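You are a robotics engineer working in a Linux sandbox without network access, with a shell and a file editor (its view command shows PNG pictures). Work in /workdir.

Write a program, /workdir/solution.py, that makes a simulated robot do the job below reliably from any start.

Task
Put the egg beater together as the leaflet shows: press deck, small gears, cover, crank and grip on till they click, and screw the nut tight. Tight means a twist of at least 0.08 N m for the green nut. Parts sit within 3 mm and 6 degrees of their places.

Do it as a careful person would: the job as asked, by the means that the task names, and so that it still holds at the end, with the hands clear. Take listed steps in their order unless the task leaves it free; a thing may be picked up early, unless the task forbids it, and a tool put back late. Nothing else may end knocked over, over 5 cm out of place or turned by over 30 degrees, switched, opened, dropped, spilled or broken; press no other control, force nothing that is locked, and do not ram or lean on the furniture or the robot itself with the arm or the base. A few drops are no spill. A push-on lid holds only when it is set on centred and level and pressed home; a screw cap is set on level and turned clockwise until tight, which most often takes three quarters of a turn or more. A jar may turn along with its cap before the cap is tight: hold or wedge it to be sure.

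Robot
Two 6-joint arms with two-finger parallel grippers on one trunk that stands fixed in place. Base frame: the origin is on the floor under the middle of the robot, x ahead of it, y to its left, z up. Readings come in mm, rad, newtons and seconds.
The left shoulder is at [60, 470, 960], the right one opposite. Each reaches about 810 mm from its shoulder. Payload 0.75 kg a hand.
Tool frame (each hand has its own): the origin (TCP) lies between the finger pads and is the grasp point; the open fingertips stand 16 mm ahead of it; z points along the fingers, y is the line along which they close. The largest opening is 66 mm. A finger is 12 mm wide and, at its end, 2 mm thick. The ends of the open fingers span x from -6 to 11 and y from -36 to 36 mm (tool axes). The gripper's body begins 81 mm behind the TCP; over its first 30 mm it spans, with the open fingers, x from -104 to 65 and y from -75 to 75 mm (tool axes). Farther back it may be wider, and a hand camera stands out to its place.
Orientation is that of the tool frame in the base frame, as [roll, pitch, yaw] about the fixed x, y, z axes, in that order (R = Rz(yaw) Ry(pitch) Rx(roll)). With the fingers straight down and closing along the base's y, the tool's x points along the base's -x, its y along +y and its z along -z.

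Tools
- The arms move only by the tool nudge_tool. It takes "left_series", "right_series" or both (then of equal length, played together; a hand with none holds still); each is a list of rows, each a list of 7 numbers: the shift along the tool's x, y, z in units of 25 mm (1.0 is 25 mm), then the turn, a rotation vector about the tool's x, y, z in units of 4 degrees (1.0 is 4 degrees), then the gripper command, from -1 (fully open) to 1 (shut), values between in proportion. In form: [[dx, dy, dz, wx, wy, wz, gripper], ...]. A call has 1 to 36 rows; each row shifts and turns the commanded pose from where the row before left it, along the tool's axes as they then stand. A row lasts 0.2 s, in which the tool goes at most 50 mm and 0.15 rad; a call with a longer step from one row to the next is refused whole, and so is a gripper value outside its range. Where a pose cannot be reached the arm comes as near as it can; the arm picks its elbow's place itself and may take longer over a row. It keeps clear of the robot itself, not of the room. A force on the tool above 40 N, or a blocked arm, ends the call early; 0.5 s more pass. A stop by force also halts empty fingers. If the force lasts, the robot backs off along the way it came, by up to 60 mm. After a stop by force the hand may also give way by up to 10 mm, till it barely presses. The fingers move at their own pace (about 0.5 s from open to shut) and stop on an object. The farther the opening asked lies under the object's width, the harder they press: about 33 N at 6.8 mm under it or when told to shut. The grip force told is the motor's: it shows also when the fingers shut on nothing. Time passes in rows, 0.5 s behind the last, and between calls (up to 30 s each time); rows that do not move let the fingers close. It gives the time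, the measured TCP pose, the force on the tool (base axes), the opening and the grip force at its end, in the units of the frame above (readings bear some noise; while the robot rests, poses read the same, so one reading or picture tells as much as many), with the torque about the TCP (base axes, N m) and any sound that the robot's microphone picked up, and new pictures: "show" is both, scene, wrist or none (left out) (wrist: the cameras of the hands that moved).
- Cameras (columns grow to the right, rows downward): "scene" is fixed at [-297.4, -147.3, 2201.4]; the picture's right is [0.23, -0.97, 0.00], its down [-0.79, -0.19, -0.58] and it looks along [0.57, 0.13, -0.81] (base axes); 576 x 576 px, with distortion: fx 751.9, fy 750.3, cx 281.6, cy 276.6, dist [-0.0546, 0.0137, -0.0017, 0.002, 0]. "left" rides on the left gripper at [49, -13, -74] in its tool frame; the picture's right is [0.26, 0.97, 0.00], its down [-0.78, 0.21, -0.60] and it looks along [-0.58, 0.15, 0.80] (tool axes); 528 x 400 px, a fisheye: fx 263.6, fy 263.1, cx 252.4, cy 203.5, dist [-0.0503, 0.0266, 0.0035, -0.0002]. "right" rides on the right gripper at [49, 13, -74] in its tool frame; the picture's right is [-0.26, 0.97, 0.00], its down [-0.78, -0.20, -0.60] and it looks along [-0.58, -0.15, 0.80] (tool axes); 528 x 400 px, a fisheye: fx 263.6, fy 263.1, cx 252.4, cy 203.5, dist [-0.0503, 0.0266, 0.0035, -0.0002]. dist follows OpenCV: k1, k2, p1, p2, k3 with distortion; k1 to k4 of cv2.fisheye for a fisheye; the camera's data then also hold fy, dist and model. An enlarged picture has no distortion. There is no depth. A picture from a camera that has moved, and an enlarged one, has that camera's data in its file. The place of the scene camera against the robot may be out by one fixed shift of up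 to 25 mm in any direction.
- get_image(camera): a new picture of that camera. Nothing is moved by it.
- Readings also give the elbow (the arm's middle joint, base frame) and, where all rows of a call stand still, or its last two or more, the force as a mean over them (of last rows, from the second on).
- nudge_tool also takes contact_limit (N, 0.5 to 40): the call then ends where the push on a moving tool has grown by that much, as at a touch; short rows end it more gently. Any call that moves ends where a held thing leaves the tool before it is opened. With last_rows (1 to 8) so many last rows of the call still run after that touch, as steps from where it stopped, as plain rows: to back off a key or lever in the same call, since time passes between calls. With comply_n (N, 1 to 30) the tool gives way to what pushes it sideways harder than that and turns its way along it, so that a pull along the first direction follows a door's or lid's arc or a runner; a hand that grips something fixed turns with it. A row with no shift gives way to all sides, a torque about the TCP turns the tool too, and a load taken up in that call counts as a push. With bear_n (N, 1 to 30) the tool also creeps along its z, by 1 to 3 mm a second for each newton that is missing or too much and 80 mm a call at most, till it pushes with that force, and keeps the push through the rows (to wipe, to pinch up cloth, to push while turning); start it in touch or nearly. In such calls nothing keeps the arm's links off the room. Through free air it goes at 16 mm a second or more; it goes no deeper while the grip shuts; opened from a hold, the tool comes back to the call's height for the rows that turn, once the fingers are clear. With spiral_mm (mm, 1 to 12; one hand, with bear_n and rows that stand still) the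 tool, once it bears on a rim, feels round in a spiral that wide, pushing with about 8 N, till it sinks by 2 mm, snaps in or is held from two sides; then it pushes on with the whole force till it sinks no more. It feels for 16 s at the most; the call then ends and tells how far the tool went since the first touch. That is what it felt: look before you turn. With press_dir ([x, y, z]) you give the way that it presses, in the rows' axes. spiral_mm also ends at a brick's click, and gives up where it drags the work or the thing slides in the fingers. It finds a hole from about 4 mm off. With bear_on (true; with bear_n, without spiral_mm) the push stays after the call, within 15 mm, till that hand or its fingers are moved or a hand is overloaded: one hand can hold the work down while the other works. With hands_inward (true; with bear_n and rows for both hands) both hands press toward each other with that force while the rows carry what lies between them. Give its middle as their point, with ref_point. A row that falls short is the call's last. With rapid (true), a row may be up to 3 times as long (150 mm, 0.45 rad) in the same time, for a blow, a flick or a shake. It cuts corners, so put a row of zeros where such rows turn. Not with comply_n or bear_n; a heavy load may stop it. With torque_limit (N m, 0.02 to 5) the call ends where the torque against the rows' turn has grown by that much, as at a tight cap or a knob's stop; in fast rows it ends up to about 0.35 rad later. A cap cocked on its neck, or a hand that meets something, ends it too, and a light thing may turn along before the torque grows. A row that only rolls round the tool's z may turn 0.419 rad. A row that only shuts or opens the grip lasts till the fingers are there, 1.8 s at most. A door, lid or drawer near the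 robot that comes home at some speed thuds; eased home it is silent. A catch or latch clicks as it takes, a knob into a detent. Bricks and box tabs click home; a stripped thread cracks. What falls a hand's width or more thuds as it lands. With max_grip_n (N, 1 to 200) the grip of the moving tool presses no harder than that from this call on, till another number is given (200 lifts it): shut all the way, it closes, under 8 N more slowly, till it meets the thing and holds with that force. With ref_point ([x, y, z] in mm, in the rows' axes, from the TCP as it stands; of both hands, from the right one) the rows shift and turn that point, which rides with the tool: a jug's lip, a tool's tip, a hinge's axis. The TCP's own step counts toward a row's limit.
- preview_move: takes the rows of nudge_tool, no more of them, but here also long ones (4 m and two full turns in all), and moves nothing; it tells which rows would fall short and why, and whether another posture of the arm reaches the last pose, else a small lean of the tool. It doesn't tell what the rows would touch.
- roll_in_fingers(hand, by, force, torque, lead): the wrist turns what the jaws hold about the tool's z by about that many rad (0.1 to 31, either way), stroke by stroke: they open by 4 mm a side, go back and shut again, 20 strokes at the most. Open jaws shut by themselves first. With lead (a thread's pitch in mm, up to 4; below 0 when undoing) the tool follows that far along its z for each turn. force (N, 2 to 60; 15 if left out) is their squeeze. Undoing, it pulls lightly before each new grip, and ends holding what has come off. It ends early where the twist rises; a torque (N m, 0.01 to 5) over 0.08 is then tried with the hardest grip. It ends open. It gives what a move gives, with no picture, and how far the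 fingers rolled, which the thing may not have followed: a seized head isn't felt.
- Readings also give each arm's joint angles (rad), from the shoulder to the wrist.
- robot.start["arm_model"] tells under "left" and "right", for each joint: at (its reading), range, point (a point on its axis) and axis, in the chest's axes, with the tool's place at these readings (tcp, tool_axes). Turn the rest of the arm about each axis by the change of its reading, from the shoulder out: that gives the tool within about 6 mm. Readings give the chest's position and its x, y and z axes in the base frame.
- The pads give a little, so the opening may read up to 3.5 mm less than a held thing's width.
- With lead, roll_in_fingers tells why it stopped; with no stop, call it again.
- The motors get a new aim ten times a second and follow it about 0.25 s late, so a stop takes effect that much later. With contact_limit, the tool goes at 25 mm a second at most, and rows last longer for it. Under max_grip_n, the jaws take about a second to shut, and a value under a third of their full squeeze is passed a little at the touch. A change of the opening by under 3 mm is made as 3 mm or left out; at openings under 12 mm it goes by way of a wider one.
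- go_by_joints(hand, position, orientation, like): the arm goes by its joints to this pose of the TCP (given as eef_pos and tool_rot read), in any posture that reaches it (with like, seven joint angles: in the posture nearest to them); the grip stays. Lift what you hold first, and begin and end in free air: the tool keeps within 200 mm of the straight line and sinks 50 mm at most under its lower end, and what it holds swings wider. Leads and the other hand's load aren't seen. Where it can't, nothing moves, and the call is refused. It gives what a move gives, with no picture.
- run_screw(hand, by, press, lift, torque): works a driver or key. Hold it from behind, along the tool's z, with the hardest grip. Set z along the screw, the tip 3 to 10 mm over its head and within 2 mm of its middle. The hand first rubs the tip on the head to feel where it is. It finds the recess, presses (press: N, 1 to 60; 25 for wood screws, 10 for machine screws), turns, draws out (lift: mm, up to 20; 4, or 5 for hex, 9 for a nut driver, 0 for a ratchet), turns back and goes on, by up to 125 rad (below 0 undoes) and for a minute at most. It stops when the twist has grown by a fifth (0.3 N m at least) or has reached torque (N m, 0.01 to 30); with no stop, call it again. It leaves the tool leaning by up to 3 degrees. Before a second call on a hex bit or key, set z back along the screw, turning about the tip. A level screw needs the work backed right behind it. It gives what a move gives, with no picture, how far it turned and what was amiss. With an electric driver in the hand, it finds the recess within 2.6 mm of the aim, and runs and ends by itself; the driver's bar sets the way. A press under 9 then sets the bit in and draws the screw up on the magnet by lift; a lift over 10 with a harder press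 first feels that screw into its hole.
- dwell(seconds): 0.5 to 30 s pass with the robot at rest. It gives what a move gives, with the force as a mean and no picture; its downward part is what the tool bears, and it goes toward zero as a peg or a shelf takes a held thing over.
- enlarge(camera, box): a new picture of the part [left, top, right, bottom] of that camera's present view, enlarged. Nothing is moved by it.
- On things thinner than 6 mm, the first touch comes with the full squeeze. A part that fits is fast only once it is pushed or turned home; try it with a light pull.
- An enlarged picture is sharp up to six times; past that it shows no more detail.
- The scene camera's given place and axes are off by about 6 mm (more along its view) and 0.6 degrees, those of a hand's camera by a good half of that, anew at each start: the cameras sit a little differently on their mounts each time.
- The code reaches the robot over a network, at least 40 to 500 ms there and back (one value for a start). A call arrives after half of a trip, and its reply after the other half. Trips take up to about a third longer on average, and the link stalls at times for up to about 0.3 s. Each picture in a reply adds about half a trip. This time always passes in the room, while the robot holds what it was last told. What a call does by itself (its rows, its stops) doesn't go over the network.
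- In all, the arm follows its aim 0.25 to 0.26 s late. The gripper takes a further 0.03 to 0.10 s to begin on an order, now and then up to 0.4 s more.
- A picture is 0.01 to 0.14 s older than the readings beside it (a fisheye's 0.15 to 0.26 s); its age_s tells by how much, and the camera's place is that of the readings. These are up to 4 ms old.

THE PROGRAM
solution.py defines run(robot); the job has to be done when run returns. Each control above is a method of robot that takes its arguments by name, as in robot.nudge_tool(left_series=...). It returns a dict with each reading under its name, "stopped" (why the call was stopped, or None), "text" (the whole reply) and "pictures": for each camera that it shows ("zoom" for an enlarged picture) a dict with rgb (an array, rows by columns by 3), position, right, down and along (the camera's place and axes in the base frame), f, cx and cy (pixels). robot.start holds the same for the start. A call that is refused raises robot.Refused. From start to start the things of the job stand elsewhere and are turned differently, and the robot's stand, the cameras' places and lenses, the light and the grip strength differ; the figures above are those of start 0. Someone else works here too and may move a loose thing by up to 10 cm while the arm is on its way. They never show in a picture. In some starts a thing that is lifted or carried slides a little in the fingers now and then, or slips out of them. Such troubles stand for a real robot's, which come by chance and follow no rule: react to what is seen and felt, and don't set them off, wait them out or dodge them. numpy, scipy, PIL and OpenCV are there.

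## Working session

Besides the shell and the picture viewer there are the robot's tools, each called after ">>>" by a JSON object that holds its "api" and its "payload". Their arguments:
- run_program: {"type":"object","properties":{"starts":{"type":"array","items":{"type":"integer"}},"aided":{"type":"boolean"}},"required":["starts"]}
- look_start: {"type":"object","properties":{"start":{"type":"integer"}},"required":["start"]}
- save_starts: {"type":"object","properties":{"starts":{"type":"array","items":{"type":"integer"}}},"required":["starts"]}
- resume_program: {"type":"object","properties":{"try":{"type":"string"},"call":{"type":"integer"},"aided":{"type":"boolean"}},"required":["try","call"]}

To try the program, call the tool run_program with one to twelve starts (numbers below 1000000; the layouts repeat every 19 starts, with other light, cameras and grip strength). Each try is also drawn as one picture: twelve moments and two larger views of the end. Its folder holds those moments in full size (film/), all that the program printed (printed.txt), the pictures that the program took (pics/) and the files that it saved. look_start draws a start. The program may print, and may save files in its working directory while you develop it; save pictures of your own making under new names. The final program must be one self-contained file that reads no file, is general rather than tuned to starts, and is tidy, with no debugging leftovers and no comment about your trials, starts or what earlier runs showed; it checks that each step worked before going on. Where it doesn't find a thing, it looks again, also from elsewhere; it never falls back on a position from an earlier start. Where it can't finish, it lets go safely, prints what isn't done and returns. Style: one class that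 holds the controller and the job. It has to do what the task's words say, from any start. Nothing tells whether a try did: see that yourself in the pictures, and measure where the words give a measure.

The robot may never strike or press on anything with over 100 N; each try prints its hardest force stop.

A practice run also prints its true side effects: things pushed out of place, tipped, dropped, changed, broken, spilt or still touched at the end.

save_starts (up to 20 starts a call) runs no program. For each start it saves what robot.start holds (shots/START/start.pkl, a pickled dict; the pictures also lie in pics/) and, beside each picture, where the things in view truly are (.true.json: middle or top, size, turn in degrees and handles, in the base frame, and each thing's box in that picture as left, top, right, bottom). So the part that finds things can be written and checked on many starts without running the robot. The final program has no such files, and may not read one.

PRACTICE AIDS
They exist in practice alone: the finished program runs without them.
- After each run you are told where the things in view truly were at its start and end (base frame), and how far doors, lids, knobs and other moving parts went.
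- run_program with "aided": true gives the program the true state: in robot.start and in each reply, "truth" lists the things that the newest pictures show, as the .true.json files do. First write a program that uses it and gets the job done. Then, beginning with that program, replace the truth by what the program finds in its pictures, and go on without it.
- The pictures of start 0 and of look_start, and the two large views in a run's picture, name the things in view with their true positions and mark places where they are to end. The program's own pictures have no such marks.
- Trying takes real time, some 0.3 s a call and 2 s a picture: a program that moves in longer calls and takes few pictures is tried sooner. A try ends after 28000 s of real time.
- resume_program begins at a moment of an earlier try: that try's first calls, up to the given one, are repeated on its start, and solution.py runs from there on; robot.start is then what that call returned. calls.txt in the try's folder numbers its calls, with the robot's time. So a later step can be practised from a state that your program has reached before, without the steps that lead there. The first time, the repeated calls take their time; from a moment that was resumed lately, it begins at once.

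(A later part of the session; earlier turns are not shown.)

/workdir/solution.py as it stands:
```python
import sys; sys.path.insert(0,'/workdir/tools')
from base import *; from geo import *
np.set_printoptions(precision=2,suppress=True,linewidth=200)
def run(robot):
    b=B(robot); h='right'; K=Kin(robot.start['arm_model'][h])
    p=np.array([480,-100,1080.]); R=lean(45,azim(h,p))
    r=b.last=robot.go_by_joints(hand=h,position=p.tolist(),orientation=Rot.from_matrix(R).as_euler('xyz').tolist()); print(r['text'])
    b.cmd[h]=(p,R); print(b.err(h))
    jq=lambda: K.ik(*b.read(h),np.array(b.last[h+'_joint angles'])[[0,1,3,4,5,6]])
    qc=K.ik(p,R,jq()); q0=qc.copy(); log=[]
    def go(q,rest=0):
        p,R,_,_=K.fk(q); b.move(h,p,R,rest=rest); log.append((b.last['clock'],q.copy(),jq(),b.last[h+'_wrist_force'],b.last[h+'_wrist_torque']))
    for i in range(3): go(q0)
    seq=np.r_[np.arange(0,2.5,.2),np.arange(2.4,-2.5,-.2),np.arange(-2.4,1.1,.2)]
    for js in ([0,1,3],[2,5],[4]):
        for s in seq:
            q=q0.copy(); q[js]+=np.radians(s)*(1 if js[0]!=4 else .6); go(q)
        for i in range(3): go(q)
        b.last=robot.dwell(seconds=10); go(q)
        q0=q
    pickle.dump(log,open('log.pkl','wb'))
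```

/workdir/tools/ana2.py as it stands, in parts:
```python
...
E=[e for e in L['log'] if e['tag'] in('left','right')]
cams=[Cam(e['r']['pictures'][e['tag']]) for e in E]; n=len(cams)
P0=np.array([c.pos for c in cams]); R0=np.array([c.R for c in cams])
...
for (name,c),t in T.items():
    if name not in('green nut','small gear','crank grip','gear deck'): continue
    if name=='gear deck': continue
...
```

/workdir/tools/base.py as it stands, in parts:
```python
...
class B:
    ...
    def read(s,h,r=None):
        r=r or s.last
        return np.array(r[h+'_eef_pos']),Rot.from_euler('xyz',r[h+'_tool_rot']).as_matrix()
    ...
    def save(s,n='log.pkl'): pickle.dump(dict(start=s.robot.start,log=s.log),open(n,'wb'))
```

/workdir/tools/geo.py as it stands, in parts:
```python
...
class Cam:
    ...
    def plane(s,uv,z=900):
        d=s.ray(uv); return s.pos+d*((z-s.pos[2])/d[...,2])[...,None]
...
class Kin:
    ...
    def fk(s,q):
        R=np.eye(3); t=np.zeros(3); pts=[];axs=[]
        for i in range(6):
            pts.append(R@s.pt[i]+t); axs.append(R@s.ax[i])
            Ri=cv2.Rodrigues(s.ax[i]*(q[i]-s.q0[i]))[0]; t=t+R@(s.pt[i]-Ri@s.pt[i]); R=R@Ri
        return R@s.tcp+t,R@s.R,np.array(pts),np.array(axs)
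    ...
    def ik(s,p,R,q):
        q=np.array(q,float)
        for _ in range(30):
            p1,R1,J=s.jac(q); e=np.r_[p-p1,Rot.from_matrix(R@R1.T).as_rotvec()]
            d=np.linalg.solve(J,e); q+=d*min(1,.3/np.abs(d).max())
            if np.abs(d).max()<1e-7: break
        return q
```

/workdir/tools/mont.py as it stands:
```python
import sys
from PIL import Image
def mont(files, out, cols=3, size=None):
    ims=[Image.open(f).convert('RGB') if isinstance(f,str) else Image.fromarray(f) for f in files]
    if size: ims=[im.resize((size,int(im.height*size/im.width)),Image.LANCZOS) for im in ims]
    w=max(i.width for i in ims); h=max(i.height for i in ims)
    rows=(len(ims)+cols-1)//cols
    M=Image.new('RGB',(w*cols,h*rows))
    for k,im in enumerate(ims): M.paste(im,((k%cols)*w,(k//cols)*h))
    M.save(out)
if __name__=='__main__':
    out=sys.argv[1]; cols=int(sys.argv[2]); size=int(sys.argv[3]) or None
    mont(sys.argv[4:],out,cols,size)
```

```bash
mkdir -p /workdir/src; cd /workdir; cat > src/a_head.py <<'EOF'
"""Assemble the egg beater: whisks, deck, drive gear, small gears, cover, crank, grip and nut.

Lengths are mm and angles rad. The arms calibrate themselves on the worktop's grain; all poses
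are then true ones, as the hand cameras see them.
"""
from types import SimpleNamespace as Record

import cv2
import numpy as np
from scipy.spatial.transform import Rotation

HANDS = ("left", "right")
OTHER = {"left": "right", "right": "left"}
MOVING = [0, 1, 3, 4, 5, 6]
TOP = 900.0
UP = np.array([0.0, 0.0, 1.0])
DEG = np.pi / 180


def turn(vector):
    """The rotation matrix of a rotation vector."""
    return cv2.Rodrigues(np.asarray(vector, float))[0]


def turn_of(matrix):
    """The rotation vector of a rotation matrix."""
    return Rotation.from_matrix(matrix).as_rotvec()


def unit(v):
    return v / np.maximum(np.linalg.norm(v, axis=-1, keepdims=True), 1e-12)


def square_up(matrix):
    u, _, vt = np.linalg.svd(matrix)
    return u @ vt


def wrap(angle, period=2 * np.pi):
    return (angle + period / 2) % period - period / 2


def heading(angle):
    return np.array([np.cos(angle), np.sin(angle), 0.0])


def bearing(v):
    return np.arctan2(v[1], v[0])


def leaning(lean, azimuth, roll=0.0):
    """Tool axes with the fingers leaning from straight down toward the azimuth."""
    z = np.sin(lean) * heading(azimuth) - np.cos(lean) * UP
    y = heading(azimuth + np.pi / 2)
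    return np.c_[np.cross(y, z), y, z] @ turn([0, 0, roll])


def to_pixels(view, local):
    """Pixels of points that are given in a camera's own axes."""
    x, y, z = local[..., 0], local[..., 1], local[..., 2]
    if view.dist is None:
        scale = 1 / np.maximum(z, 1e-3)
    else:
        radius = np.hypot(x, y) + 1e-9
        angle = np.arctan2(radius, z)
        scale = angle * np.polyval([*view.dist[::-1], 1], angle ** 2) / radius
    return np.stack([x * scale, y * scale], -1) * view.focal + view.centre


def to_rays(view, pixels):
    """Unit rays through pixels, in the camera's own axes."""
    flat = (np.asarray(pixels, float) - view.centre) / view.focal
    if view.dist is None:
        return unit(np.concatenate([flat, np.ones_like(flat[..., :1])], -1))
    radius = np.linalg.norm(flat, axis=-1, keepdims=True) + 1e-9
    angle = radius
    for _ in range(10):
        angle = radius / np.polyval([*view.dist[::-1], 1], angle ** 2)
    return np.concatenate([flat / radius * np.sin(angle), np.cos(angle)], -1)


def project(view, points):
    return to_pixels(view, (np.asarray(points, float) - view.place) @ view.axes)


def on_level(view, pixels, height):
    """Where the rays through pixels meet a level plane."""
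    rays = to_rays(view, pixels) @ view.axes.T
    return view.place + rays * ((height - view.place[2]) / rays[..., 2:])


def sample(image, pixels, outside=0):
    pixels = pixels.astype(np.float32)
    return cv2.remap(image, pixels[..., 0], pixels[..., 1], cv2.INTER_LINEAR,
                     borderMode=cv2.BORDER_CONSTANT, borderValue=(outside,) * 4)


def blur(image, sigma):
    return cv2.GaussianBlur(image, (0, 0), sigma)


def widen(mask, size):
    return cv2.dilate(mask.astype(np.uint8), np.ones((size, size), np.uint8)) > 0


# The part of the worktop that is mapped, one cell to the millimetre.
GRID = np.stack([*np.mgrid[180:720, -620:460], np.full((540, 1080), TOP)], -1).astype(float)

# Spreads of the arm's errors: joint zeros, sag, base shift, camera shift and camera turn.
ERROR_SPREAD = np.r_[[4 * DEG] * 6, [0.5 * DEG] * 3, [6.0] * 3, [4.0] * 3, [0.4 * DEG] * 3]

# Reading less command of each joint while it turns backward and forward.
PLAY = np.array([[0.1, 2.0, 0.8, 0.2, 0.45, 0.2], [-0.1, -0.1, 0.1, -0.2, -0.2, -0.2]]) * DEG


class Trouble(Exception):
    """A step cannot be finished."""

EOF
cat > src/b_arm.py <<'EOF'

class EggBeater:
    """The controller of both arms and the job that they do."""

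    def __init__(self, robot):
        self.robot = robot
        self.reading = robot.start
        self.sounds = []
        self.arms = {hand: self.make_arm(hand) for hand in HANDS}

    # ---- Kinematics ----

    def make_arm(self, hand):
        model = self.reading["arm_model"][hand]
        chest = np.array(self.reading["chest position"])
        points = np.array(model["point"])[MOVING] + chest
        return Record(zero=np.array(model["at"])[MOVING], limits=np.array(model["range"])[MOVING],
                      points=points, axes=unit(np.array(model["axis"])[MOVING]),
                      tcp=np.array(model["tcp"]) + chest,
                      tool=square_up(np.array(model["tool_axes"]).T), shoulder=points[1],
                      errors=np.zeros(len(ERROR_SPREAD)), play=PLAY.copy(), command=None,
                      grip=-1.0, mount=None)

    def forward(self, hand, joints):
        """The TCP, the tool axes and the Jacobian of the ideal arm."""
        arm = self.arms[hand]
        rotation, shift = np.eye(3), np.zeros(3)
        points, axes = np.empty((6, 3)), np.empty((6, 3))
        for i in range(6):
            points[i], axes[i] = rotation @ arm.points[i] + shift, rotation @ arm.axes[i]
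            step = turn(arm.axes[i] * (joints[i] - arm.zero[i]))
            shift = shift + rotation @ (arm.points[i] - step @ arm.points[i])
            rotation = rotation @ step
        tcp = rotation @ arm.tcp + shift
        return tcp, rotation @ arm.tool, np.r_[np.cross(axes, tcp - points).T, axes.T]

    def true_forward(self, hand, joints, errors=None):
        """As forward, but for the real arm at these joint readings."""
        errors = self.arms[hand].errors if errors is None else errors
        bent = joints + errors[:6]
        bent[[1, 2, 4]] -= errors[6:9] * self.forward(hand, joints)[2][2, [1, 2, 4]] / 300
        tcp, axes, jacobian = self.forward(hand, bent)
        return tcp + errors[9:12], axes, jacobian

    def inverse(self, hand, place, axes, joints, model=None):
        """The joint readings, near the given ones, for a pose; None if it is out of reach."""
        limits = self.arms[hand].limits
        for _ in range(40):
            tcp, tool, jacobian = (model or self.true_forward)(hand, joints)
            miss = np.r_[place - tcp, turn_of(axes @ tool.T)]
            if np.abs(miss * [1, 1, 1, 200, 200, 200]).max() < 0.01:
                inside = (joints > limits[:, 0] + 0.04) & (joints < limits[:, 1] - 0.04)
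                return joints if inside.all() else None
            step = np.linalg.lstsq(jacobian, miss, rcond=None)[0]
            joints = joints + step * min(1, 0.3 / np.abs(step).max())
        return None

    def read_pose(self, hand):
        return (np.array(self.reading[hand + "_eef_pos"]),
                Rotation.from_euler("xyz", self.reading[hand + "_tool_rot"]).as_matrix())

    def joints(self, hand):
        """The joint readings, refined by the finer reading of the TCP."""
        coarse = np.array(self.reading[hand + "_joint angles"])[MOVING]
        place, axes = self.read_pose(hand)
        tcp, tool, jacobian = self.forward(hand, coarse)
        weight = np.array([30, 30, 30, 3000, 3000, 3000])
        miss = np.r_[place - tcp, turn_of(axes @ tool.T)] * weight
        system = np.r_[jacobian * weight[:, None], 3000 * np.eye(6)]
        return coarse + np.linalg.lstsq(system, np.r_[miss, np.zeros(6)], rcond=None)[0]

    def pose(self, hand):
        return self.true_forward(hand, self.joints(hand))[:2]

    def azimuth(self, hand, place):
        return bearing(place - self.arms[hand].shoulder)

    def stretch(self, hand, place, axes):
        """How far the wrist is from the shoulder at this pose."""
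        return np.linalg.norm(place - 200 * axes[:, 2] - self.arms[hand].shoulder)

    # ---- Motion ----

    def take(self, reply):
        self.reading = reply
        self.sounds += [line for line in reply["text"].lower().splitlines()
                        if any(word in line for word in ("sound", "click", "crack", "thud"))]

    def synchronise(self, hand, rise=20.0):
        """Give the arm, in free air, an absolute command, so that its command is known."""
        place, axes = self.read_pose(hand)
        place = place + rise * UP
        joints = self.inverse(hand, place, axes, self.joints(hand), self.forward)
        if joints is None:
            joints = self.joints(hand)
            place, axes = self.forward(hand, joints)[:2]
        self.take(self.robot.go_by_joints(
            hand=hand, position=place.tolist(), like=self.reading[hand + "_joint angles"],
            orientation=Rotation.from_matrix(axes).as_euler("xyz").tolist()))
        self.arms[hand].command = joints

    def rows(self, hand, commands):
        """The rows that take the arm's command through these joint angles."""
        arm = self.arms[hand]
        place, axes = self.forward(hand, arm.command)[:2]
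        rows = []
        for command in commands:
            goal, goal_axes = self.forward(hand, command)[:2]
            spin = turn_of(axes.T @ goal_axes)
            count = 1 + int(max(np.linalg.norm(goal - place) / 48, np.linalg.norm(spin) / 0.145))
            for _ in range(count):
                shift = axes.T @ (goal - place) / count
                rows.append([*(shift / 25), *(spin / count / (4 * DEG)), arm.grip])
                axes = axes @ turn(spin / count)
            place, arm.command = goal, command
        return [[float(value) for value in row] for row in rows]

    def send(self, hand, commands, rest=0, **options):
        """Play joint commands; False if the robot stopped them."""
        rows = self.rows(hand, [*commands] + [commands[-1]] * rest)
        for first in range(0, len(rows), 36):
            self.take(self.robot.nudge_tool(**{hand + "_series": rows[first:first + 36]}, **options))
            if self.reading["stopped"]:
                self.arms[hand].command = self.joints(hand)
                return False
        return True

    def lead(self, hand, path):
        """Commands that make the joints follow a path in spite of their play."""
        arm = self.arms[hand]
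        before = self.joints(hand)
        lag = before - arm.command
        commands = []
        for joints in path:
            change = joints - before
            wanted = np.where(change > 0, arm.play[1], arm.play[0])
            lag = lag + (wanted - lag) * np.clip(np.abs(change) / (0.03 * DEG), 0, 1)
            commands.append(joints - lag)
            before = joints
        return commands

    def learn_play(self, hand, change):
        """Note the lag of each joint that has just turned by this much."""
        arm = self.arms[hand]
        lag = self.joints(hand) - arm.command
        for i in np.flatnonzero(np.abs(change) > 0.04 * DEG):
            side = int(change[i] > 0)
            surprise = lag[i] - arm.play[side, i]
            arm.play[side, i] += surprise
            arm.play[1 - side, i] += 0.5 * surprise
            arm.play[1 - side, i] += 0.1 * (lag[i] + PLAY[1 - side, i] - PLAY[side, i]
                                            - arm.play[1 - side, i])

    def path(self, hand, poses, step):
        """Joint angles along straight lines through poses of the true tool."""
        joints = self.joints(hand)
        place, axes = self.true_forward(hand, joints)[:2]
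        path = []
        for goal, goal_axes in poses:
            spin = turn_of(goal_axes @ axes.T)
            count = 1 + int(max(np.linalg.norm(goal - place), 300 * np.linalg.norm(spin)) / step)
            for share in np.arange(1, count + 1) / count:
                found = self.inverse(hand, place + (goal - place) * share,
                                     turn(spin * share) @ axes, joints)
                if found is None and share == 1:
                    raise Trouble(f"the {hand} hand cannot reach {np.round(goal)}")
                if found is not None:
                    joints = found
                    path.append(joints)
            place, axes = goal, goal_axes
        return path

    def move(self, hand, *poses, step=35.0, rest=0):
        """Go through poses in free air."""
        before = self.joints(hand)
        path = self.path(hand, poses, step)
        if not self.send(hand, self.lead(hand, path), rest):
            raise Trouble(f"the {hand} hand was stopped: {self.reading['stopped']}")
        last = path[-2] if len(path) > 1 else before
        agree = (self.joints(hand) - last) * (path[-1] - last) > 0
        self.learn_play(hand, np.where(agree, self.joints(hand) - last, 0))

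    def miss(self, hand, place, axes, point=np.zeros(3)):
        """How far a point of the tool is from where this pose puts it, and the turn missing."""
        tcp, tool = self.pose(hand)
        return place + axes @ point - tcp - tool @ point, turn_of(axes @ tool.T)

    def settle(self, hand, place, axes, within=0.3, point=np.zeros(3), tries=8):
        """Correct the pose until a point of the tool is within so much of its place."""
        for _ in range(tries):
            shift, spin = self.miss(hand, place, axes, point)
            if (np.linalg.norm(shift * [1, 1, 0.4]) < within
                    and np.linalg.norm(spin) < within * 1.5 * DEG):
                return True
            self.move(hand, (place, axes))
        return False

    def set_grip(self, hand, opening, force=200):
        """Open the fingers to a width, or shut them with opening 0."""
        arm = self.arms[hand]
        arm.grip = float(np.clip(1 - opening / 33, -1, 1))
        self.send(hand, [arm.command], rest=1, max_grip_n=force)
        return self.reading[hand + "_grip_width"]

EOF
cat > src/c_cal.py <<'EOF'
    # ---- Pictures and calibration ----

    def make_view(self, hand, picture):
        arm = self.arms[hand]
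        if arm.mount is None:
            place, axes = self.read_pose(hand)
            seen = square_up(np.c_[picture["right"], picture["down"], picture["along"]])
            arm.mount = (axes.T @ (picture["position"] - place), axes.T @ seen)
        view = Record(hand=hand, rgb=picture["rgb"], joints=self.joints(hand),
                      focal=np.array([picture["f"], picture.get("fy", picture["f"])]),
                      centre=np.array([picture["cx"], picture["cy"]]), dist=picture.get("dist"),
                      opening=self.reading[hand + "_grip_width"])
        view.place, view.axes = self.camera_pose(hand, view.joints)
        return view

    def camera_pose(self, hand, joints, errors=None):
        arm = self.arms[hand]
        errors = arm.errors if errors is None else errors
        tcp, tool, _ = self.true_forward(hand, joints, errors)
        return tcp + tool @ (arm.mount[0] + errors[12:15]), tool @ turn(errors[15:18]) @ arm.mount[1]

    def look(self, hand):
        """The whole picture of a hand's camera."""
        view = self.make_view(hand, self.robot.get_image(camera=hand)["pictures"][hand])
        self.arms[hand].lens = view
        return view

    def zoom(self, hand, points):
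        """An enlarged picture of a hand's camera that takes in these points."""
        lens = Record(**vars(self.arms[hand].lens))
        lens.place, lens.axes = self.camera_pose(hand, self.joints(hand))
        pixels = project(lens, points)
        size = np.array(lens.rgb.shape[1::-1])
        half = np.clip(np.ptp(pixels, axis=0).max() / 2, 42, 150)
        middle = np.clip((pixels.min(0) + pixels.max(0)) / 2, half, size - half)
        box = np.round(np.r_[middle - half, middle + half]).astype(int).tolist()
        return self.make_view(hand, self.robot.enlarge(camera=hand, box=box)["pictures"]["zoom"])

    @staticmethod
    def grain(view):
        """The worktop's grain as seen from straight above, and where it is plain to see."""
        pixels = project(view, GRID)
        grey = np.log(sample(view.rgb, pixels).astype(np.float32).mean(2) + 10)
        grain = blur(grey, 1.0) - blur(grey, 4.0)
        reach = np.linalg.norm(GRID - view.place, axis=2)
        coarseness = reach ** 2 / (view.place[2] - TOP) / view.focal[0]
        inside = sample(np.ones(view.rgb.shape[:2], np.float32), pixels) > 0.99
        edges = np.abs(blur(grey, 2.0) - blur(grey, 6.0)) > 0.13
        return grain, ~widen(edges | ~inside | (coarseness > 2.8), 5)

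    @staticmethod
    def match_grain(first, second, search, half=12):
        """Pairs of cells at which two maps of the grain show the same patch."""
        room = ~widen(~first[1], 2 * half + 1) & ~widen(~second[1], half)
        border = search + half
        pairs = []
        for cell in np.argwhere(room[border:-border:16, border:-border:16]) * 16 + border:
            i, j = cell
            score = cv2.matchTemplate(second[0][i - border:i + border + 1, j - border:j + border + 1],
                                      first[0][i - half:i + half + 1, j - half:j + half + 1],
                                      cv2.TM_CCOEFF_NORMED)
            a, b = np.unravel_index(score.argmax(), score.shape)
            if score[a, b] > 0.6 and 0 < a < 2 * search and 0 < b < 2 * search:
                peaks = np.array([score[a - 1:a + 2, b], score[a, b - 1:b + 2]])
                fine = (peaks[:, 2] - peaks[:, 0]) / (2 * (peaks @ [-1, 2, -1]) + 1e-9)
                pairs.append([cell, cell + [a - search, b - search] + fine])
        return np.reshape(pairs, (-1, 2, 2))

    def calibrate(self, views):
        """Fit the errors of both arms, so that all views agree about the worktop's grain."""
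        for search, spreads in ((50, (30, 15, 8, 4, 2, 1)), (8, (2, 1, 0.5)), (3, (0.5, 0.4))):
            maps = [self.grain(view) for view in views]
            links = []
            for i, j in zip(*np.triu_indices(len(views), 1)):
                cells = self.match_grain(maps[i], maps[j], search)
                if len(cells) >= 6:
                    points = GRID[0, 0] + np.pad(cells, ((0, 0), (0, 0), (0, 1)))
                    links.append([(k, (points[:, side] - views[k].place) @ views[k].axes)
                                  for side, k in enumerate((i, j))])
            if not links:
                return 0, np.inf
            for spread in spreads:
                misses = self.refine_errors(views, links, spread)
        return int((misses < 1).sum()), float(np.median(misses))

    def refine_errors(self, views, links, spread):
        """One robust least-squares step on the arms' errors and a small slack of each view."""
        count = len(ERROR_SPREAD)
        slack = np.tile([0.25, 0.25, 0.25, 0.04 * DEG, 0.04 * DEG, 0.04 * DEG], len(views))
        chain = np.c_[np.zeros((6 * len(views), 2 * count)), np.diag(slack)]
        for k, view in enumerate(views):
            errors = self.arms[view.hand].errors
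            for i, change in enumerate(np.diag(ERROR_SPREAD) * 1e-3):
                place, axes = self.camera_pose(view.hand, view.joints, errors + change)
                chain[6 * k:6 * k + 6, HANDS.index(view.hand) * count + i] = 1e3 * np.r_[
                    place - view.place, turn_of(axes @ view.axes.T)]
        normal, pull, misses = np.zeros((len(slack),) * 2), np.zeros(len(slack)), []
        for link in links:
            spots, slopes = [], []
            for k, rays in link:
                rays = rays @ views[k].axes.T
                rays = rays * (TOP - views[k].place[2]) / rays[:, 2:]
                slide = np.eye(3)[:2] - rays[:, :2, None] / rays[:, 2:, None] * UP
                spots.append((views[k].place + rays)[:, :2])
                slopes.append(np.concatenate([slide, np.cross(rays[:, None], slide)], 2))
            miss, slope = spots[0] - spots[1], np.concatenate([slopes[0], -slopes[1]], 2)
            misses.append(np.linalg.norm(miss, axis=1))
            weight = 1 / (spread ** 2 + misses[-1] ** 2)
            index = np.concatenate([6 * k + np.arange(6) for k, _ in link])
            normal[np.ix_(index, index)] += np.einsum("n,nai,naj->ij", weight, slope, slope)
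            pull[index] += np.einsum("n,nai,na->i", weight, slope, miss)
        now = np.r_[np.concatenate([self.arms[hand].errors / ERROR_SPREAD for hand in HANDS]),
                    np.zeros(len(slack))]
        step = -np.linalg.solve(chain.T @ normal @ chain + np.eye(len(now)), chain.T @ pull + now)
        for i, hand in enumerate(HANDS):
            self.arms[hand].errors += step[i * count:(i + 1) * count] * ERROR_SPREAD
        for view in views:
            view.place, view.axes = self.camera_pose(view.hand, view.joints)
        self.slack = (step[2 * count:] * slack).reshape(-1, 6)
        return np.concatenate(misses)

EOF
cat > tools/dev.py <<'EOF'
import sys,glob,pickle,time,os
import numpy as np
np.set_printoptions(precision=2,suppress=True,linewidth=200)
def source():
    return ''.join(open(f).read() for f in sorted(glob.glob('/workdir/src/*.py')))
def load():
    open('/workdir/tools/job.py','w').write(source())
if __name__=='__main__':
    load()
    if len(sys.argv)>1:
        open('/workdir/solution.py','w').write(source()+'\n\n'+open(sys.argv[1]).read())
EOF
python3 tools/dev.py; cat > tools/t1.py <<'EOF'
import sys; sys.path.insert(0,'/workdir/tools')
from dev import *; from job import *
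L=pickle.load(open('runs/003_start0/log.pkl','rb'))
for sel in (range(32),[0,1,2,3,4,9,16,17,18,20,24,30],[5,6,7,8,12,13,19,21,22,23,25,26]):
    j=EggBeater(Record(start=L['start']))
    V=[]
    for k in sel:
        e=L['log'][k]; j.reading=e['state']; V.append(j.make_view(e['tag'],e['r']['pictures'][e['tag']]))
    t=time.time(); print(j.calibrate(V),time.time()-t)
    for h in HANDS: x=j.arms[h].errors; print(h,x[:9]/DEG,x[9:15],x[15:]/DEG)
    print(j.slack[:,:3].std(0),j.slack[:,3:].std(0)/DEG)
    O=pickle.load(open('runs/003_start0/true.pkl','rb')); D=[]
    for k,o in enumerate(O):
        e=L['log'][k]; j.reading=e['state']; v=j.make_view(e['tag'],e['r']['pictures'][e['tag']]); D.append(np.r_[v.place-o['P'],turn_of(v.axes@o['R'].T)/DEG])
    D=np.array(D); print(D[:16].mean(0),D[:16].std(0),'\n',D[16:].mean(0),D[16:].std(0))
EOF
python3 tools/t1.py
```

```text
(24147, 0.6844607501968147) 70.44080090522766
left [ 1.13  0.32 -0.43 -4.29  0.73 -1.78 -0.02  0.08 -0.23] [ 1.44 -0.39 -2.14 -3.54  0.24 -5.74] [-0.11 -0.14  0.02]
right [-1.28  0.27 -0.6   4.66 -0.99 -2.54 -0.28  0.08 -0.4 ] [-1.44  0.39 -4.67 -3.38 -3.28 -1.62] [ 0.02 -0.13 -0.  ]
[0.18 0.14 0.4 ] [0.04 0.03 0.05]
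[ 2.23  4.87 -0.52 -0.   -0.06  0.24] [0.36 0.19 0.59 0.06 0.06 0.08] 
 [ 0.49  4.19 -0.48  0.   -0.06  0.27] [0.33 0.32 0.28 0.03 0.05 0.03]
(3433, 0.4106639131434739) 12.986436605453491
left [ 0.92  0.18 -0.31 -4.3   0.77 -1.8   0.03  0.04 -0.31] [-0.21  0.   -1.49 -3.51  0.16 -5.38] [-0.1  -0.15  0.02]
right [-1.03  0.32 -0.89  4.77 -1.27 -2.51 -0.28  0.52 -0.06] [ 0.21 -0.   -2.11 -3.12 -3.13 -0.52] [ 0.13 -0.17 -0.  ]
[0.13 0.08 0.19] [0.02 0.01 0.03]
[ 2.8   6.49 -0.29  0.03 -0.1   0.46] [0.78 0.39 0.61 0.06 0.1  0.09] 
 [-0.18  5.88 -0.11  0.03 -0.03  0.46] [0.55 0.41 0.27 0.03 0.05 0.03]
(3787, 0.6475073184089508) 14.47135877609253
left [ 1.    0.01  0.16 -4.34  0.37 -1.83  0.09 -0.21  0.2 ] [ 0.19 -0.44 -1.32 -3.7   0.54 -4.78] [-0.05 -0.06  0.02]
right [-1.15  0.1  -0.95  4.57 -0.88 -2.58 -0.23  0.33 -0.36] [-0.19  0.44 -4.81 -2.52 -3.18 -1.47] [ 0.03 -0.12 -0.  ]
[0.12 0.08 0.34] [0.03 0.03 0.05]
[ 2.74  5.28 -0.24 -0.03 -0.11  0.37] [0.44 0.31 0.59 0.06 0.06 0.08] 
 [ 0.24  4.92 -0.52 -0.02 -0.1   0.41] [0.49 0.35 0.36 0.06 0.07 0.02]
```

```bash
cd /workdir; cat > tools/ana3.py <<'EOF'
import sys,pickle; sys.path.insert(0,'tools')
from geo import *
from scipy.optimize import least_squares
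np.set_printoptions(precision=2,suppress=True,linewidth=200)
L=pickle.load(open(sys.argv[1]+'/log.pkl','rb')); O=pickle.load(open(sys.argv[1]+'/true.pkl','rb'))
for h in ('right','left'):
    K=Kin(L['start']['arm_model'][h]); D=[o for o in O if o['h']==h]
    for o in D:
        o['q']=K.ik(o['tp'],o['tR'],np.array(o['q'])[[0,1,3,4,5,6]]); o['lag']=o['q']-K.ik(*o['cmd'],o['q'])
    def res(x,mode):
        r=[]
        for o in D:
            q=o['q']; p,R,pts,axs=K.fk(q)
            arm=np.cross(p-pts,[0,0,-1]); tau=(arm*axs).sum(1)/300
            dq=x[:6].copy()
            dq[[1,2,4]]+=x[12:15]*tau[[1,2,4]]
            if 'lag' in mode: dq+=x[18:24]*o['lag']
            if 'slope' in mode: dq+=x[24:30]*(q-D[0]['q'])
            p1,R1,_,_=K.fk(q+dq); dR=R1@R.T
            Rt=dR@o['tR']; pt=o['tp']+p1-p+x[15:18]
            if 'len' in mode: pt=pt+x[30]*(pts[2]-pts[1])/300+x[31]*(pts[4]-pts[2])/300
            if 'tilt' in mode: B=Rot.from_rotvec([x[32],x[33],0]).as_matrix(); Rt=B@Rt; pt=pts[1]+B@(pt-pts[1])
            P=pt+Rt@(o['tR'].T@(o['P0']-o['tp'])+x[6:9]); Rc=Rt@Rot.from_rotvec(x[9:12]).as_matrix()@o['tR'].T@o['R0']
            r.append(np.r_[P-o['P'],Rot.from_matrix(Rc@o['R'].T).as_rotvec()*200])
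        return np.r_[np.ravel(r),x[6:9]/15,x[9:12]*20,x[12:15]*5,x[15:18]/30,x[18:24],x[24:30]*10,x[30:32]/10,x[32:34]*20]
    for mode in ('','lag','slope','len','tilt','lag slope len tilt'):
        s=least_squares(res,np.zeros(34),args=(mode,)); r=s.fun[:6*len(D)].reshape(-1,6); x=s.x
        print(h,mode,'rms',r[:,:3].std(0),np.degrees(r[:,3:].std(0)/200),'cam',x[6:9],'base',x[15:18],'lag',x[18:24],'slope%',x[24:30]*100,x[30:32],np.degrees(x[32:]))
        if mode=='': print(np.c_[r,[np.degrees(o['lag']) for o in D]])
EOF
time python3 tools/ana3.py runs/003_start0
```

```text
right  rms [0.17 0.19 0.62] [0.07 0.05 0.08] cam [-2.38 -4.1  -0.89] base [-4.95 -3.18 -1.77] lag [0. 0. 0. 0. 0. 0.] slope% [0. 0. 0. 0. 0. 0.] [0. 0.] [0. 0.]
[[ 0.11  0.09 -0.08 -0.34  0.05  0.39  0.24  0.21  1.03 -0.99 -0.06  0.22]
 [-0.04 -0.38  0.29  0.05 -0.11 -0.2   0.68  1.96  0.68 -0.66 -0.25  0.16]
 [-0.08 -0.04 -0.65 -0.32 -0.11  0.19  0.3  -0.24  1.56 -0.97 -0.55  0.21]
 [ 0.06 -0.    0.11 -0.07  0.09 -0.33  0.8   1.36  0.25 -0.94 -0.59 -0.07]
 [-0.06  0.1   0.17  0.04 -0.39  0.25  0.1   0.04  1.08 -0.69  0.11  0.16]
 [ 0.15 -0.01  0.41  0.16  0.15 -0.22  0.54  1.5   0.16 -0.93 -0.38  0.4 ]
 [-0.07  0.07 -0.75 -0.27  0.21 -0.37  0.45 -0.07  0.98 -0.86 -0.06  0.26]
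 [-0.09 -0.09  0.19  0.16 -0.02 -0.08  0.55 -0.21  0.9  -0.74 -0.42  0.39]
 [ 0.03 -0.18 -1.32 -0.36 -0.33  0.36  0.39 -0.24  1.9  -0.8  -0.68  0.57]
 [-0.45  0.   -0.41  0.31  0.1  -0.23  0.66  1.36 -0.27 -0.96  0.14  0.55]
 [ 0.02  0.26  0.14  0.2   0.15 -0.4   0.39  0.29 -0.4  -0.6  -0.07  0.11]
 [ 0.08 -0.06 -0.89 -0.38 -0.18  0.23  0.19  0.32  0.54 -0.83 -0.12  0.08]
 [-0.11  0.27  0.61  0.07 -0.27  0.12  0.36  1.35  0.43 -0.62 -0.04 -0.27]
 [-0.02  0.37  0.35 -0.14  0.08  0.46  0.12  0.45  0.41 -0.81  0.48  0.39]
 [ 0.09 -0.25  0.97  0.29 -0.25  0.01  0.51  1.64 -0.01 -0.82 -0.07  0.01]
 [ 0.38 -0.16  0.85  0.02 -0.19 -0.08  0.2   1.42  0.25 -0.72 -0.12 -0.15]]
right lag rms [0.22 0.17 0.41] [0.05 0.08 0.06] cam [-2.46 -4.28 -0.94] base [-5.05 -3.34 -2.08] lag [ 0.11  0.04 -0.08 -0.01 -0.02  0.04] slope% [0. 0. 0. 0. 0. 0.] [0. 0.] [0. 0.]
right slope rms [0.13 0.2  0.54] [0.06 0.05 0.07] cam [-2.78 -4.   -2.89] base [-6.24 -3.99 -0.28] lag [ 0. -0.  0. -0. -0. -0.] slope% [-0.51 -1.8   0.24 -0.22  1.2   0.06] [0. 0.] [0. 0.]
right len rms [0.14 0.19 0.6 ] [0.08 0.04 0.08] cam [-2.4  -4.04 -1.18] base [-5.09 -3.11 -0.61] lag [-0. -0. -0. -0.  0.  0.] slope% [-0.  0. -0. -0.  0.  0.] [-1.02  0.71] [0. 0.]
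right tilt rms [0.18 0.23 0.26] [0.03 0.05 0.05] cam [-2.39 -4.03 -1.09] base [-6.53 -1.97 -2.06] lag [-0. -0.  0.  0. -0. -0.] slope% [ 0.  0. -0. -0.  0. -0.] [0. 0.] [0.18 0.48]
right lag slope len tilt rms [0.15 0.14 0.14] [0.03 0.03 0.04] cam [-2.67 -3.94 -2.32] base [-7.65 -2.87  0.17] lag [ 0.11  0.   -0.02  0.09 -0.04  0.01] slope% [-0.33 -0.86 -0.02  0.38  0.54  0.07] [-0.92  1.09] [0.17 0.46]
left  rms [0.26 0.18 0.34] [0.04 0.05 0.04] cam [-2.47  0.37 -6.34] base [ 3.53 -3.93 -2.07] lag [0. 0. 0. 0. 0. 0.] slope% [0. 0. 0. 0. 0. 0.] [0. 0.] [0. 0.]
[[-0.24 -0.11 -0.03 -0.09 -0.16  0.   -0.41 -1.05  1.19  0.33  0.01 -0.06]
 [ 0.01  0.22  0.08 -0.04  0.06  0.04  0.05 -0.93  1.65  0.07 -0.67  0.01]
 [ 0.67  0.03  0.27  0.23  0.35 -0.27 -0.1  -0.13  0.11 -0.19  0.46  0.19]
 [ 0.06  0.22  0.2  -0.01 -0.08  0.01 -0.19  1.8   0.28  0.16 -0.17 -0.39]
 [-0.28  0.15 -0.   -0.04  0.01 -0.04 -0.33  2.21 -0.65  0.48  0.16 -0.36]
 [-0.23 -0.46  0.55  0.02 -0.22 -0.3  -0.39 -0.88  0.84  0.14  0.15 -0.22]
 [ 0.36 -0.12 -0.17 -0.17 -0.19  0.18 -0.1   1.62 -0.32  0.57  0.54 -0.4 ]
 [ 0.3  -0.22 -1.04  0.36  0.39  0.09 -0.   -0.71  0.29 -0.06 -0.26 -0.29]
 [ 0.14 -0.1  -0.09  0.07  0.01  0.12 -0.12  1.39  0.09  0.37 -0.3  -0.48]
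 [-0.01  0.02 -0.26 -0.16 -0.02 -0.   -0.08 -0.89  1.19  0.15  0.14  0.01]
 [-0.23 -0.01  0.43  0.02 -0.16 -0.16 -0.08  1.08  0.   -0.13  0.28  0.03]
 [-0.36  0.02  0.02  0.03 -0.18 -0.16  0.08  0.86  0.07  0.05  0.21  0.13]
 [-0.03  0.08 -0.1  -0.05  0.02  0.02 -0.24  1.13 -0.25  0.32  0.4  -0.73]
 [-0.1   0.03  0.02 -0.01  0.04  0.01 -0.3  -0.85  0.38  0.43  0.23 -0.66]
 [ 0.11 -0.01  0.02 -0.02  0.1   0.19  0.01 -0.42  0.03  0.54  0.42 -0.3 ]
 [-0.19  0.26  0.09 -0.26  0.07 -0.08 -0.    0.45  0.26  0.36  0.13 -0.18]]
left lag rms [0.26 0.15 0.33] [0.03 0.04 0.03] cam [-2.43  0.35 -6.03] base [ 3.08 -4.   -1.46] lag [ 0.09  0.02  0.05 -0.01  0.07  0.08] slope% [0. 0. 0. 0. 0. 0.] [0. 0.] [0. 0.]
left slope rms [0.22 0.18 0.34] [0.04 0.05 0.02] cam [-2.38  0.35 -5.94] base [ 2.71 -3.17 -0.41] lag [-0. -0. -0.  0. -0.  0.] slope% [-0.5   0.25  0.14  0.1   0.43 -0.13] [0. 0.] [0. 0.]
left len rms [0.23 0.17 0.34] [0.04 0.05 0.03] cam [-2.48  0.37 -6.17] base [ 4.12 -4.68  0.08] lag [ 0. -0. -0.  0.  0.  0.] slope% [0. 0. 0. 0. 0. 0.] [-0.66 -1.2 ] [0. 0.]
left tilt rms [0.25 0.17 0.32] [0.04 0.05 0.04] cam [-2.49  0.38 -6.2 ] base [ 3.4  -3.32 -1.24] lag [ 0.  0.  0. -0. -0. -0.] slope% [-0. -0. -0. -0.  0. -0.] [-0. -0.] [0.25 0.13]
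left lag slope len tilt rms [0.23 0.16 0.3 ] [0.03 0.04 0.02] cam [-2.35  0.37 -5.5 ] base [ 3.23 -3.31 -0.06] lag [ 0.07  0.02  0.04 -0.01  0.07  0.05] slope% [-0.23  0.21  0.05  0.08  0.64 -0.11] [ 0.37 -0.75] [ 0.16 -0.01]
real	0m28.492s
user	0m27.704s
sys	0m0.184s
```

```bash
cd /workdir; python3 - <<'EOF'
import re
p='src/a_head.py'; s=open(p).read()
s=s.replace('''# Spreads of the arm's errors: joint zeros, sag, base shift, camera shift and camera turn.
ERROR_SPREAD = np.r_[[4 * DEG] * 6, [0.5 * DEG] * 3, [6.0] * 3, [4.0] * 3, [0.4 * DEG] * 3]
''','''# Spreads of an arm's errors: joint zeros, sag, base shift, camera shift, camera turn, base tilt.
ERROR_SPREAD = np.r_[[4 * DEG] * 6, [0.3 * DEG] * 3, [6.0] * 3, [4.0] * 3, [0.4 * DEG] * 5]

# Poses from which the worktop is surveyed: the TCP, then lean, azimuth and roll in degrees.
SURVEY = {
    "left": [(300, 260, 1120, -5, -10, 0), (330, 210, 1110, 20, -60, -35), (340, 70, 1110, 5, -20, 0),
             (420, 60, 1085, 42, -55, 0), (400, 170, 1090, 35, -25, 25), (330, 150, 1120, 12, -90, -30)],
    "right": [(300, -340, 1110, -5, 0, 0), (360, -400, 1090, 22, 20, 40), (300, -130, 1110, 0, 0, 0),
              (380, -250, 1100, 20, 0, -10), (430, -110, 1070, 42, 50, 0), (420, -260, 1050, 40, 60, 25),
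              (350, -90, 1100, 18, 85, 25)],
}
PARK = {"left": np.array([250.0, 330.0, 1170.0]), "right": np.array([270.0, -370.0, 1150.0])}
''')
open(p,'w').write(s)
p='src/b_arm.py'; s=open(p).read()
s=s.replace('''        tcp, axes, jacobian = self.forward(hand, bent)
        return tcp + errors[9:12], axes, jacobian
''','''        tcp, axes, jacobian = self.forward(hand, bent)
        shoulder, tilt = self.arms[hand].shoulder, turn([*errors[18:20], 0])
        return shoulder + errors[9:12] + tilt @ (tcp - shoulder), tilt @ axes, jacobian
''')
s+='''    def park(self, hand):
        self.move(hand, (PARK[hand], leaning(10 * DEG, self.azimuth(hand, PARK[hand]))))

'''
open(p,'w').write(s)
p='src/c_cal.py'; s=open(p).read()
s+='''    def survey(self):
        """Look at the worktop from many poses and calibrate both arms on the pictures."""
        for hand in HANDS:
            self.synchronise(hand)
        self.park("right")
        views = []
        for hand in HANDS:
            for *place, lean, azimuth, roll in SURVEY[hand]:
                self.move(hand, (np.array(place, float), leaning(lean * DEG, azimuth * DEG, roll * DEG)),
                          rest=3)
                views.append(self.look(hand))
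            self.park(hand)
        agreed, miss = self.calibrate(views)
        print(f"calibrated on {agreed} patches that agree to {miss:.2f} mm")
        return views

'''
open(p,'w').write(s)
EOF
cat > tools/devjob.py <<'EOF'
from dev import *; from job import *
from PIL import Image
class Dev(EggBeater):
    """dev helpers: keep views, checkpoint state for resume"""
    def __init__(s,robot):
        s.calls=0; s.kept=[]; s.raw=robot; outer=s
        class W:
            start=robot.start; Refused=getattr(robot,'Refused',Exception)
            def __getattr__(w,n):
                def f(**k):
                    outer.calls+=1; r=getattr(robot,n)(**k)
                    if 'truth' in r: outer.note_truth(r['truth'])
                    return r
                return f
        s.truth={}
        if 'arm_model' in robot.start: super().__init__(W())
        else: s.robot=W()
        if 'truth' in robot.start: s.note_truth(robot.start['truth'])
    def note_truth(s,T):
        for n in {t['name'] for t in T}:
            new=[t for t in T if t['name']==n]
            if n in('small gear','beater whisk') and len(new)==1 and len(s.truth.get(n,[]))==2:
                old=s.truth[n]; k=int(np.argmin([np.linalg.norm(np.subtract(o['centre'],new[0]['centre'])) for o in old])); old[k]=new[0]
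            else: s.truth[n]=new
    def keep(s,tag,v):
        v.tag=tag; v.tool=s.pose(v.hand); s.kept.append(v); Image.fromarray(v.rgb).save(f'k{len(s.kept)-1:03d}_{tag}.png'); return v
    def dump(s): pickle.dump(dict(views=s.kept,arms=s.arms,truth=s.truth),open('kept.pkl','wb'))
    def checkpoint(s,name):
        print('CHECKPOINT',name,'call',s.calls)
        pickle.dump({k:v for k,v in vars(s).items() if k not in('robot','raw','kept')},open(f'cp_{name}.pkl','wb'))
    def restore(s,path):
        vars(s).update(pickle.load(open(path,'rb')))
    def aim(s,hand,target,dist,down,az,pix=18,roll=0):
        """tool pose whose camera sees target at dist, looking down by `down` deg, target `pix` deg above picture centre"""
        R=leaning((90-down-37+pix)*DEG,az,roll); d=np.cos(down*DEG)*heading(az)-np.sin(down*DEG)*UP
        return np.asarray(target,float)-dist*d-R@s.arms[hand].mount[0],R
    def hop(s,hand,p,R,z=1090,**k):
        p0,R0=s.pose(hand); a=p0.copy(); b=p.copy(); a[2]=max(a[2],z); b[2]=max(b[2],z)
        s.move(hand,*[x for x in [(a,R0),(b,R)] if s.stretch(hand,*x)<598],(p,R),**k)
def ball(c,r): return np.asarray(c,float)+r*np.r_[np.eye(3),-np.eye(3)]
EOF
cat > solution.py <<'EOF'
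import sys; sys.path.insert(0,'/workdir/tools')
from devjob import *
def run(robot):
    j=Dev(robot); t=time.time()
    try:
        V=j.survey(); print(time.time()-t)
        for v in V: j.keep('survey',v)
        for h in HANDS: x=j.arms[h].errors; print(h,x[:9]/DEG,x[9:15],x[15:]/DEG)
        print(j.slack[:,:3].std(0),j.slack[:,3:].std(0)/DEG)
        j.checkpoint('cal')
        for h,n,i,r,d in [('right','drive gear',0,32,130),('right','small gear',0,20,120),('right','crank grip',0,24,120),('right','green nut',0,22,120),('right','gear cover',0,58,170),('right','crank arm',0,45,150),
                        ('left','gear deck',0,72,200),('left','beater whisk',1,62,200),('left','beating jar',0,75,220)]:
            c=np.array(j.truth[n][i]['centre'])+[2,5,0]
            for down,da in ((62,0),(35,20),(22,-15)):
                try:
                    if n=='gear deck' and down<30: down=30; da=-45
                    if n=='gear deck' and down==35: down=45
                    az=j.azimuth(h,c)+da*DEG*(1 if h=='right' else -1)
                    if n=='beater whisk': az=(-10-da)*DEG
                    p,R=j.aim(h,c,d+(45 if down>60 else 30 if down<30 else 0),down,az,pix=10)
                    if j.stretch(h,p,R)>595: print('far',n,down); continue
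                    if n in('gear deck','beating jar') and p[2]<1045: p[2]=1045
                    j.hop(h,p,R,z=1070 if h=='left' else 1010,rest=2); print(n,down,p,j.miss(h,p,R))
                    j.keep(n.replace(' ','_'),j.zoom(h,ball(c,r)))
                except Trouble as e: print(e)
            if n in('crank arm','beating jar'): j.hop(h,PARK[h],leaning(10*DEG,j.azimuth(h,PARK[h])))
        j.checkpoint('end')
    finally: j.dump()
EOF
python3 tools/dev.py
```

```text
(no output)
```

>>> {"api": "run_program", "payload": {"starts": [0], "aided": true}}

```text
start 0: the program ran to its end; ended at 164 s after 81 calls; force stops 0; side effects: none; picture: runs/005_start0/film.png
truly, at the start (base frame, mm): beating jar middle [547.0, 24.0, 946.0], turned 88.0 degrees; beater whisk middle [410.0, 231.0, 968.0], turned -108.0 degrees; beater whisk middle [387.0, 159.0, 968.0], turned -108.0 degrees; drive gear middle [561.0, -337.0, 923.0], turned -117.0 degrees; gear deck middle [546.0, 201.0, 936.0], turned -73.0 degrees; small gear middle [403.0, -264.0, 909.0], turned 11.0 degrees; small gear middle [468.0, -128.0, 909.0], turned -37.0 degrees; gear cover middle [568.0, -190.0, 916.0], turned -111.0 degrees; crank arm middle [406.0, 19.0, 913.0], turned -123.0 degrees; crank grip middle [499.0, -287.0, 910.0], turned -55.0 degrees; green nut middle [393.0, -164.0, 908.0], turned -50.0 degrees; whisk rack middle [398.0, 195.0, 914.0], turned -108.0 degrees; oven mode dial middle [319.0, -30.0, 796.0], turned to 0.0 degrees (shut 0.0, open 270.0); leaflet middle [592.0, 474.0, 1033.0], turned -22.0 degrees; oven temperature dial middle [319.0, -370.0, 796.0], turned to 0.0 degrees (shut 0.0, open 260.0)
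truly, at the end (base frame, mm): beating jar middle [547.0, 24.0, 946.0], turned 88.0 degrees; beater whisk middle [410.0, 231.0, 968.0], turned -108.0 degrees; beater whisk middle [387.0, 159.0, 968.0], turned -108.0 degrees; drive gear middle [561.0, -337.0, 923.0], turned -117.0 degrees; gear deck middle [546.0, 201.0, 936.0], turned -73.0 degrees; small gear middle [403.0, -264.0, 909.0], turned 11.0 degrees; small gear middle [468.0, -128.0, 909.0], turned -37.0 degrees; gear cover middle [568.0, -190.0, 916.0], turned -111.0 degrees; crank arm middle [406.0, 19.0, 913.0], turned -123.0 degrees; crank grip middle [499.0, -287.0, 910.0], turned -55.0 degrees; green nut middle [393.0, -164.0, 908.0], turned -50.0 degrees; whisk rack middle [398.0, 195.0, 914.0], turned -108.0 degrees; oven temperature dial middle [319.0, -370.0, 796.0], turned to 0.0 degrees (shut 0.0, open 260.0); leaflet middle [592.0, 474.0, 1033.0], turned -22.0 degrees
truly, parts that move: oven mode dial turns from 0 (shut) to 270 (open) degrees: 0 at the start, 0 to 0 on the way, 0 at the end; oven temperature dial turns from 0 (shut) to 260 (open) degrees: 0 at the start, 0 to 0 on the way, 0 at the end; back left burner knob turns from 0 (shut) to 180 (open) degrees: 0 at the start, 0 to 0 on the way, 0 at the end; oven door turns from 0 (shut) to 88 (open) degrees: -0 at the start, -0 to -0 on the way, -0 at the end
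9 0.12 0.15] [0.01 0.01 0.02]
CHECKPOINT cal call 31
drive gear 62 [ 534.44 -352.18 1004.5 ] (array([0.71, 0.84, 0.61]), array([-0.,  0.,  0.]))
drive gear 35 [ 545.87 -358.74  954.87] (array([-0.41, -1.38,  8.74]), array([-0.  , -0.03,  0.  ]))
drive gear 22 [ 499.4  -344.29  958.67] (array([ 0.58, -1.48,  0.23]), array([-0.,  0.,  0.]))
small gear 62 [ 387.16 -283.86  981.67] (array([ 1.65, -2.61, -1.11]), array([-0.01,  0.  , -0.01]))
small gear 35 [ 401.07 -283.03  935.14] (array([ 0.36, -1.15, -0.92]), array([-0.  , -0.01,  0.  ]))
small gear 22 [ 356.2  -285.82  940.93] (array([-1.92, -0.37,  0.58]), array([-0.,  0.,  0.]))
crank grip 62 [ 479.73 -304.    982.67] (array([ 4.44, -3.02,  0.02]), array([-0.01, -0.01, -0.01]))
crank grip 35 [ 493.61 -305.2   936.14] (array([-0.76, -2.38, -3.17]), array([-0.  ,  0.01, -0.01]))
crank grip 22 [ 448.82 -301.44  941.93] (array([-0.08,  2.75, -1.91]), array([0., 0., 0.]))
green nut 62 [ 382.44 -186.9   980.67] (array([-2.28,  0.02,  2.13]), array([-0.,  0.,  0.]))
green nut 35 [ 395.9  -183.33  934.14] (array([ 2.48, -1.8 , -2.32]), array([-0.  , -0.  , -0.01]))
green nut 22 [ 352.48 -194.95  939.93] (array([ 2.54, -3.52,  1.22]), array([-0.  , -0.01, -0.01]))
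far gear cover 62
gear cover 35 [ 538.36 -239.87  970.82] (array([ 3.13, -3.25,  2.54]), array([ 0.01, -0.  , -0.  ]))
gear cover 22 [ 475.24 -221.26  966.66] (array([-1.23,  1.05, -0.39]), array([ 0.  , -0.  ,  0.01]))
far crank arm 62
crank arm 35 [407.5  -23.34 956.34] (array([-3.25,  0.17,  0.05]), array([-0.01,  0.01, -0.  ]))
crank arm 22 [352.5  -37.81 956.16] (array([0.6 , 1.01, 1.2 ]), array([0., 0., 0.]))
gear deck 62 [ 497.44  247.09 1079.62] (array([-1.16, -2.84,  4.58]), array([-0.01, -0.01, -0.  ]))
gear deck 45 [ 509.64  267.42 1045.  ] (array([-3.27, -0.93,  7.72]), array([-0.01, -0.01, -0.01]))
gear deck 30 [ 456.92  191.47 1045.  ] (array([-2.78,  0.3 ,  3.  ]), array([-0.  , -0.01,  0.  ]))
beater whisk 62 [ 328.05  187.03 1111.62] (array([-2.01, -1.99,  4.31]), array([-0.01, -0.01, -0.01]))
beater whisk 35 [ 321.1   217.17 1041.09] (array([-1.32, -3.06,  6.41]), array([-0.01, -0.01, -0.01]))
beater whisk 22 [ 260.98  164.94 1031.24] (array([-1.23, -1.29, -5.19]), array([ 0.02,  0.  , -0.01]))
far beating jar 62
beating jar 35 [ 511.97  124.56 1045.  ] (array([-0.42, -3.74, -7.81]), array([-0.  ,  0.01, -0.01]))
beating jar 22 [ 424.46  106.14 1045.  ] (array([-2.82,  0.61, 11.34]), array([-0.02, -0.01, -0.  ]))
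CHECKPOINT end call 81
```

```bash
cd /workdir; R=runs/005_start0; head -5 $R/printed.txt; python3 tools/mont.py v/a.png 4 480 $(ls $R/k*.png | sed -n 14,25p); python3 tools/mont.py v/b.png 4 480 $(ls $R/k*.png | sed -n 26,40p); python3 tools/mont.py v/c.png 4 400 $(ls $R/k*.png | sed -n 1,13p)
```

```text
calibrated on 3294 patches that agree to 0.42 mm
50.297401666641235
left [ 0.95  0.33 -0.7  -4.27  0.7  -1.92 -0.05  0.17 -0.21] [-0.27 -0.   -1.34 -3.58 -0.4  -5.41] [-0.02 -0.23  0.03  0.25  0.05]
right [-1.09 -0.2  -0.32  4.54 -1.29 -2.58 -0.27  0.13 -0.12] [ 0.27  0.   -2.12 -1.87 -2.67 -1.15] [ 0.09 -0.12 -0.01 -0.14  0.37]
[0.09 0.12 0.15] [0.01 0.01 0.02]
```

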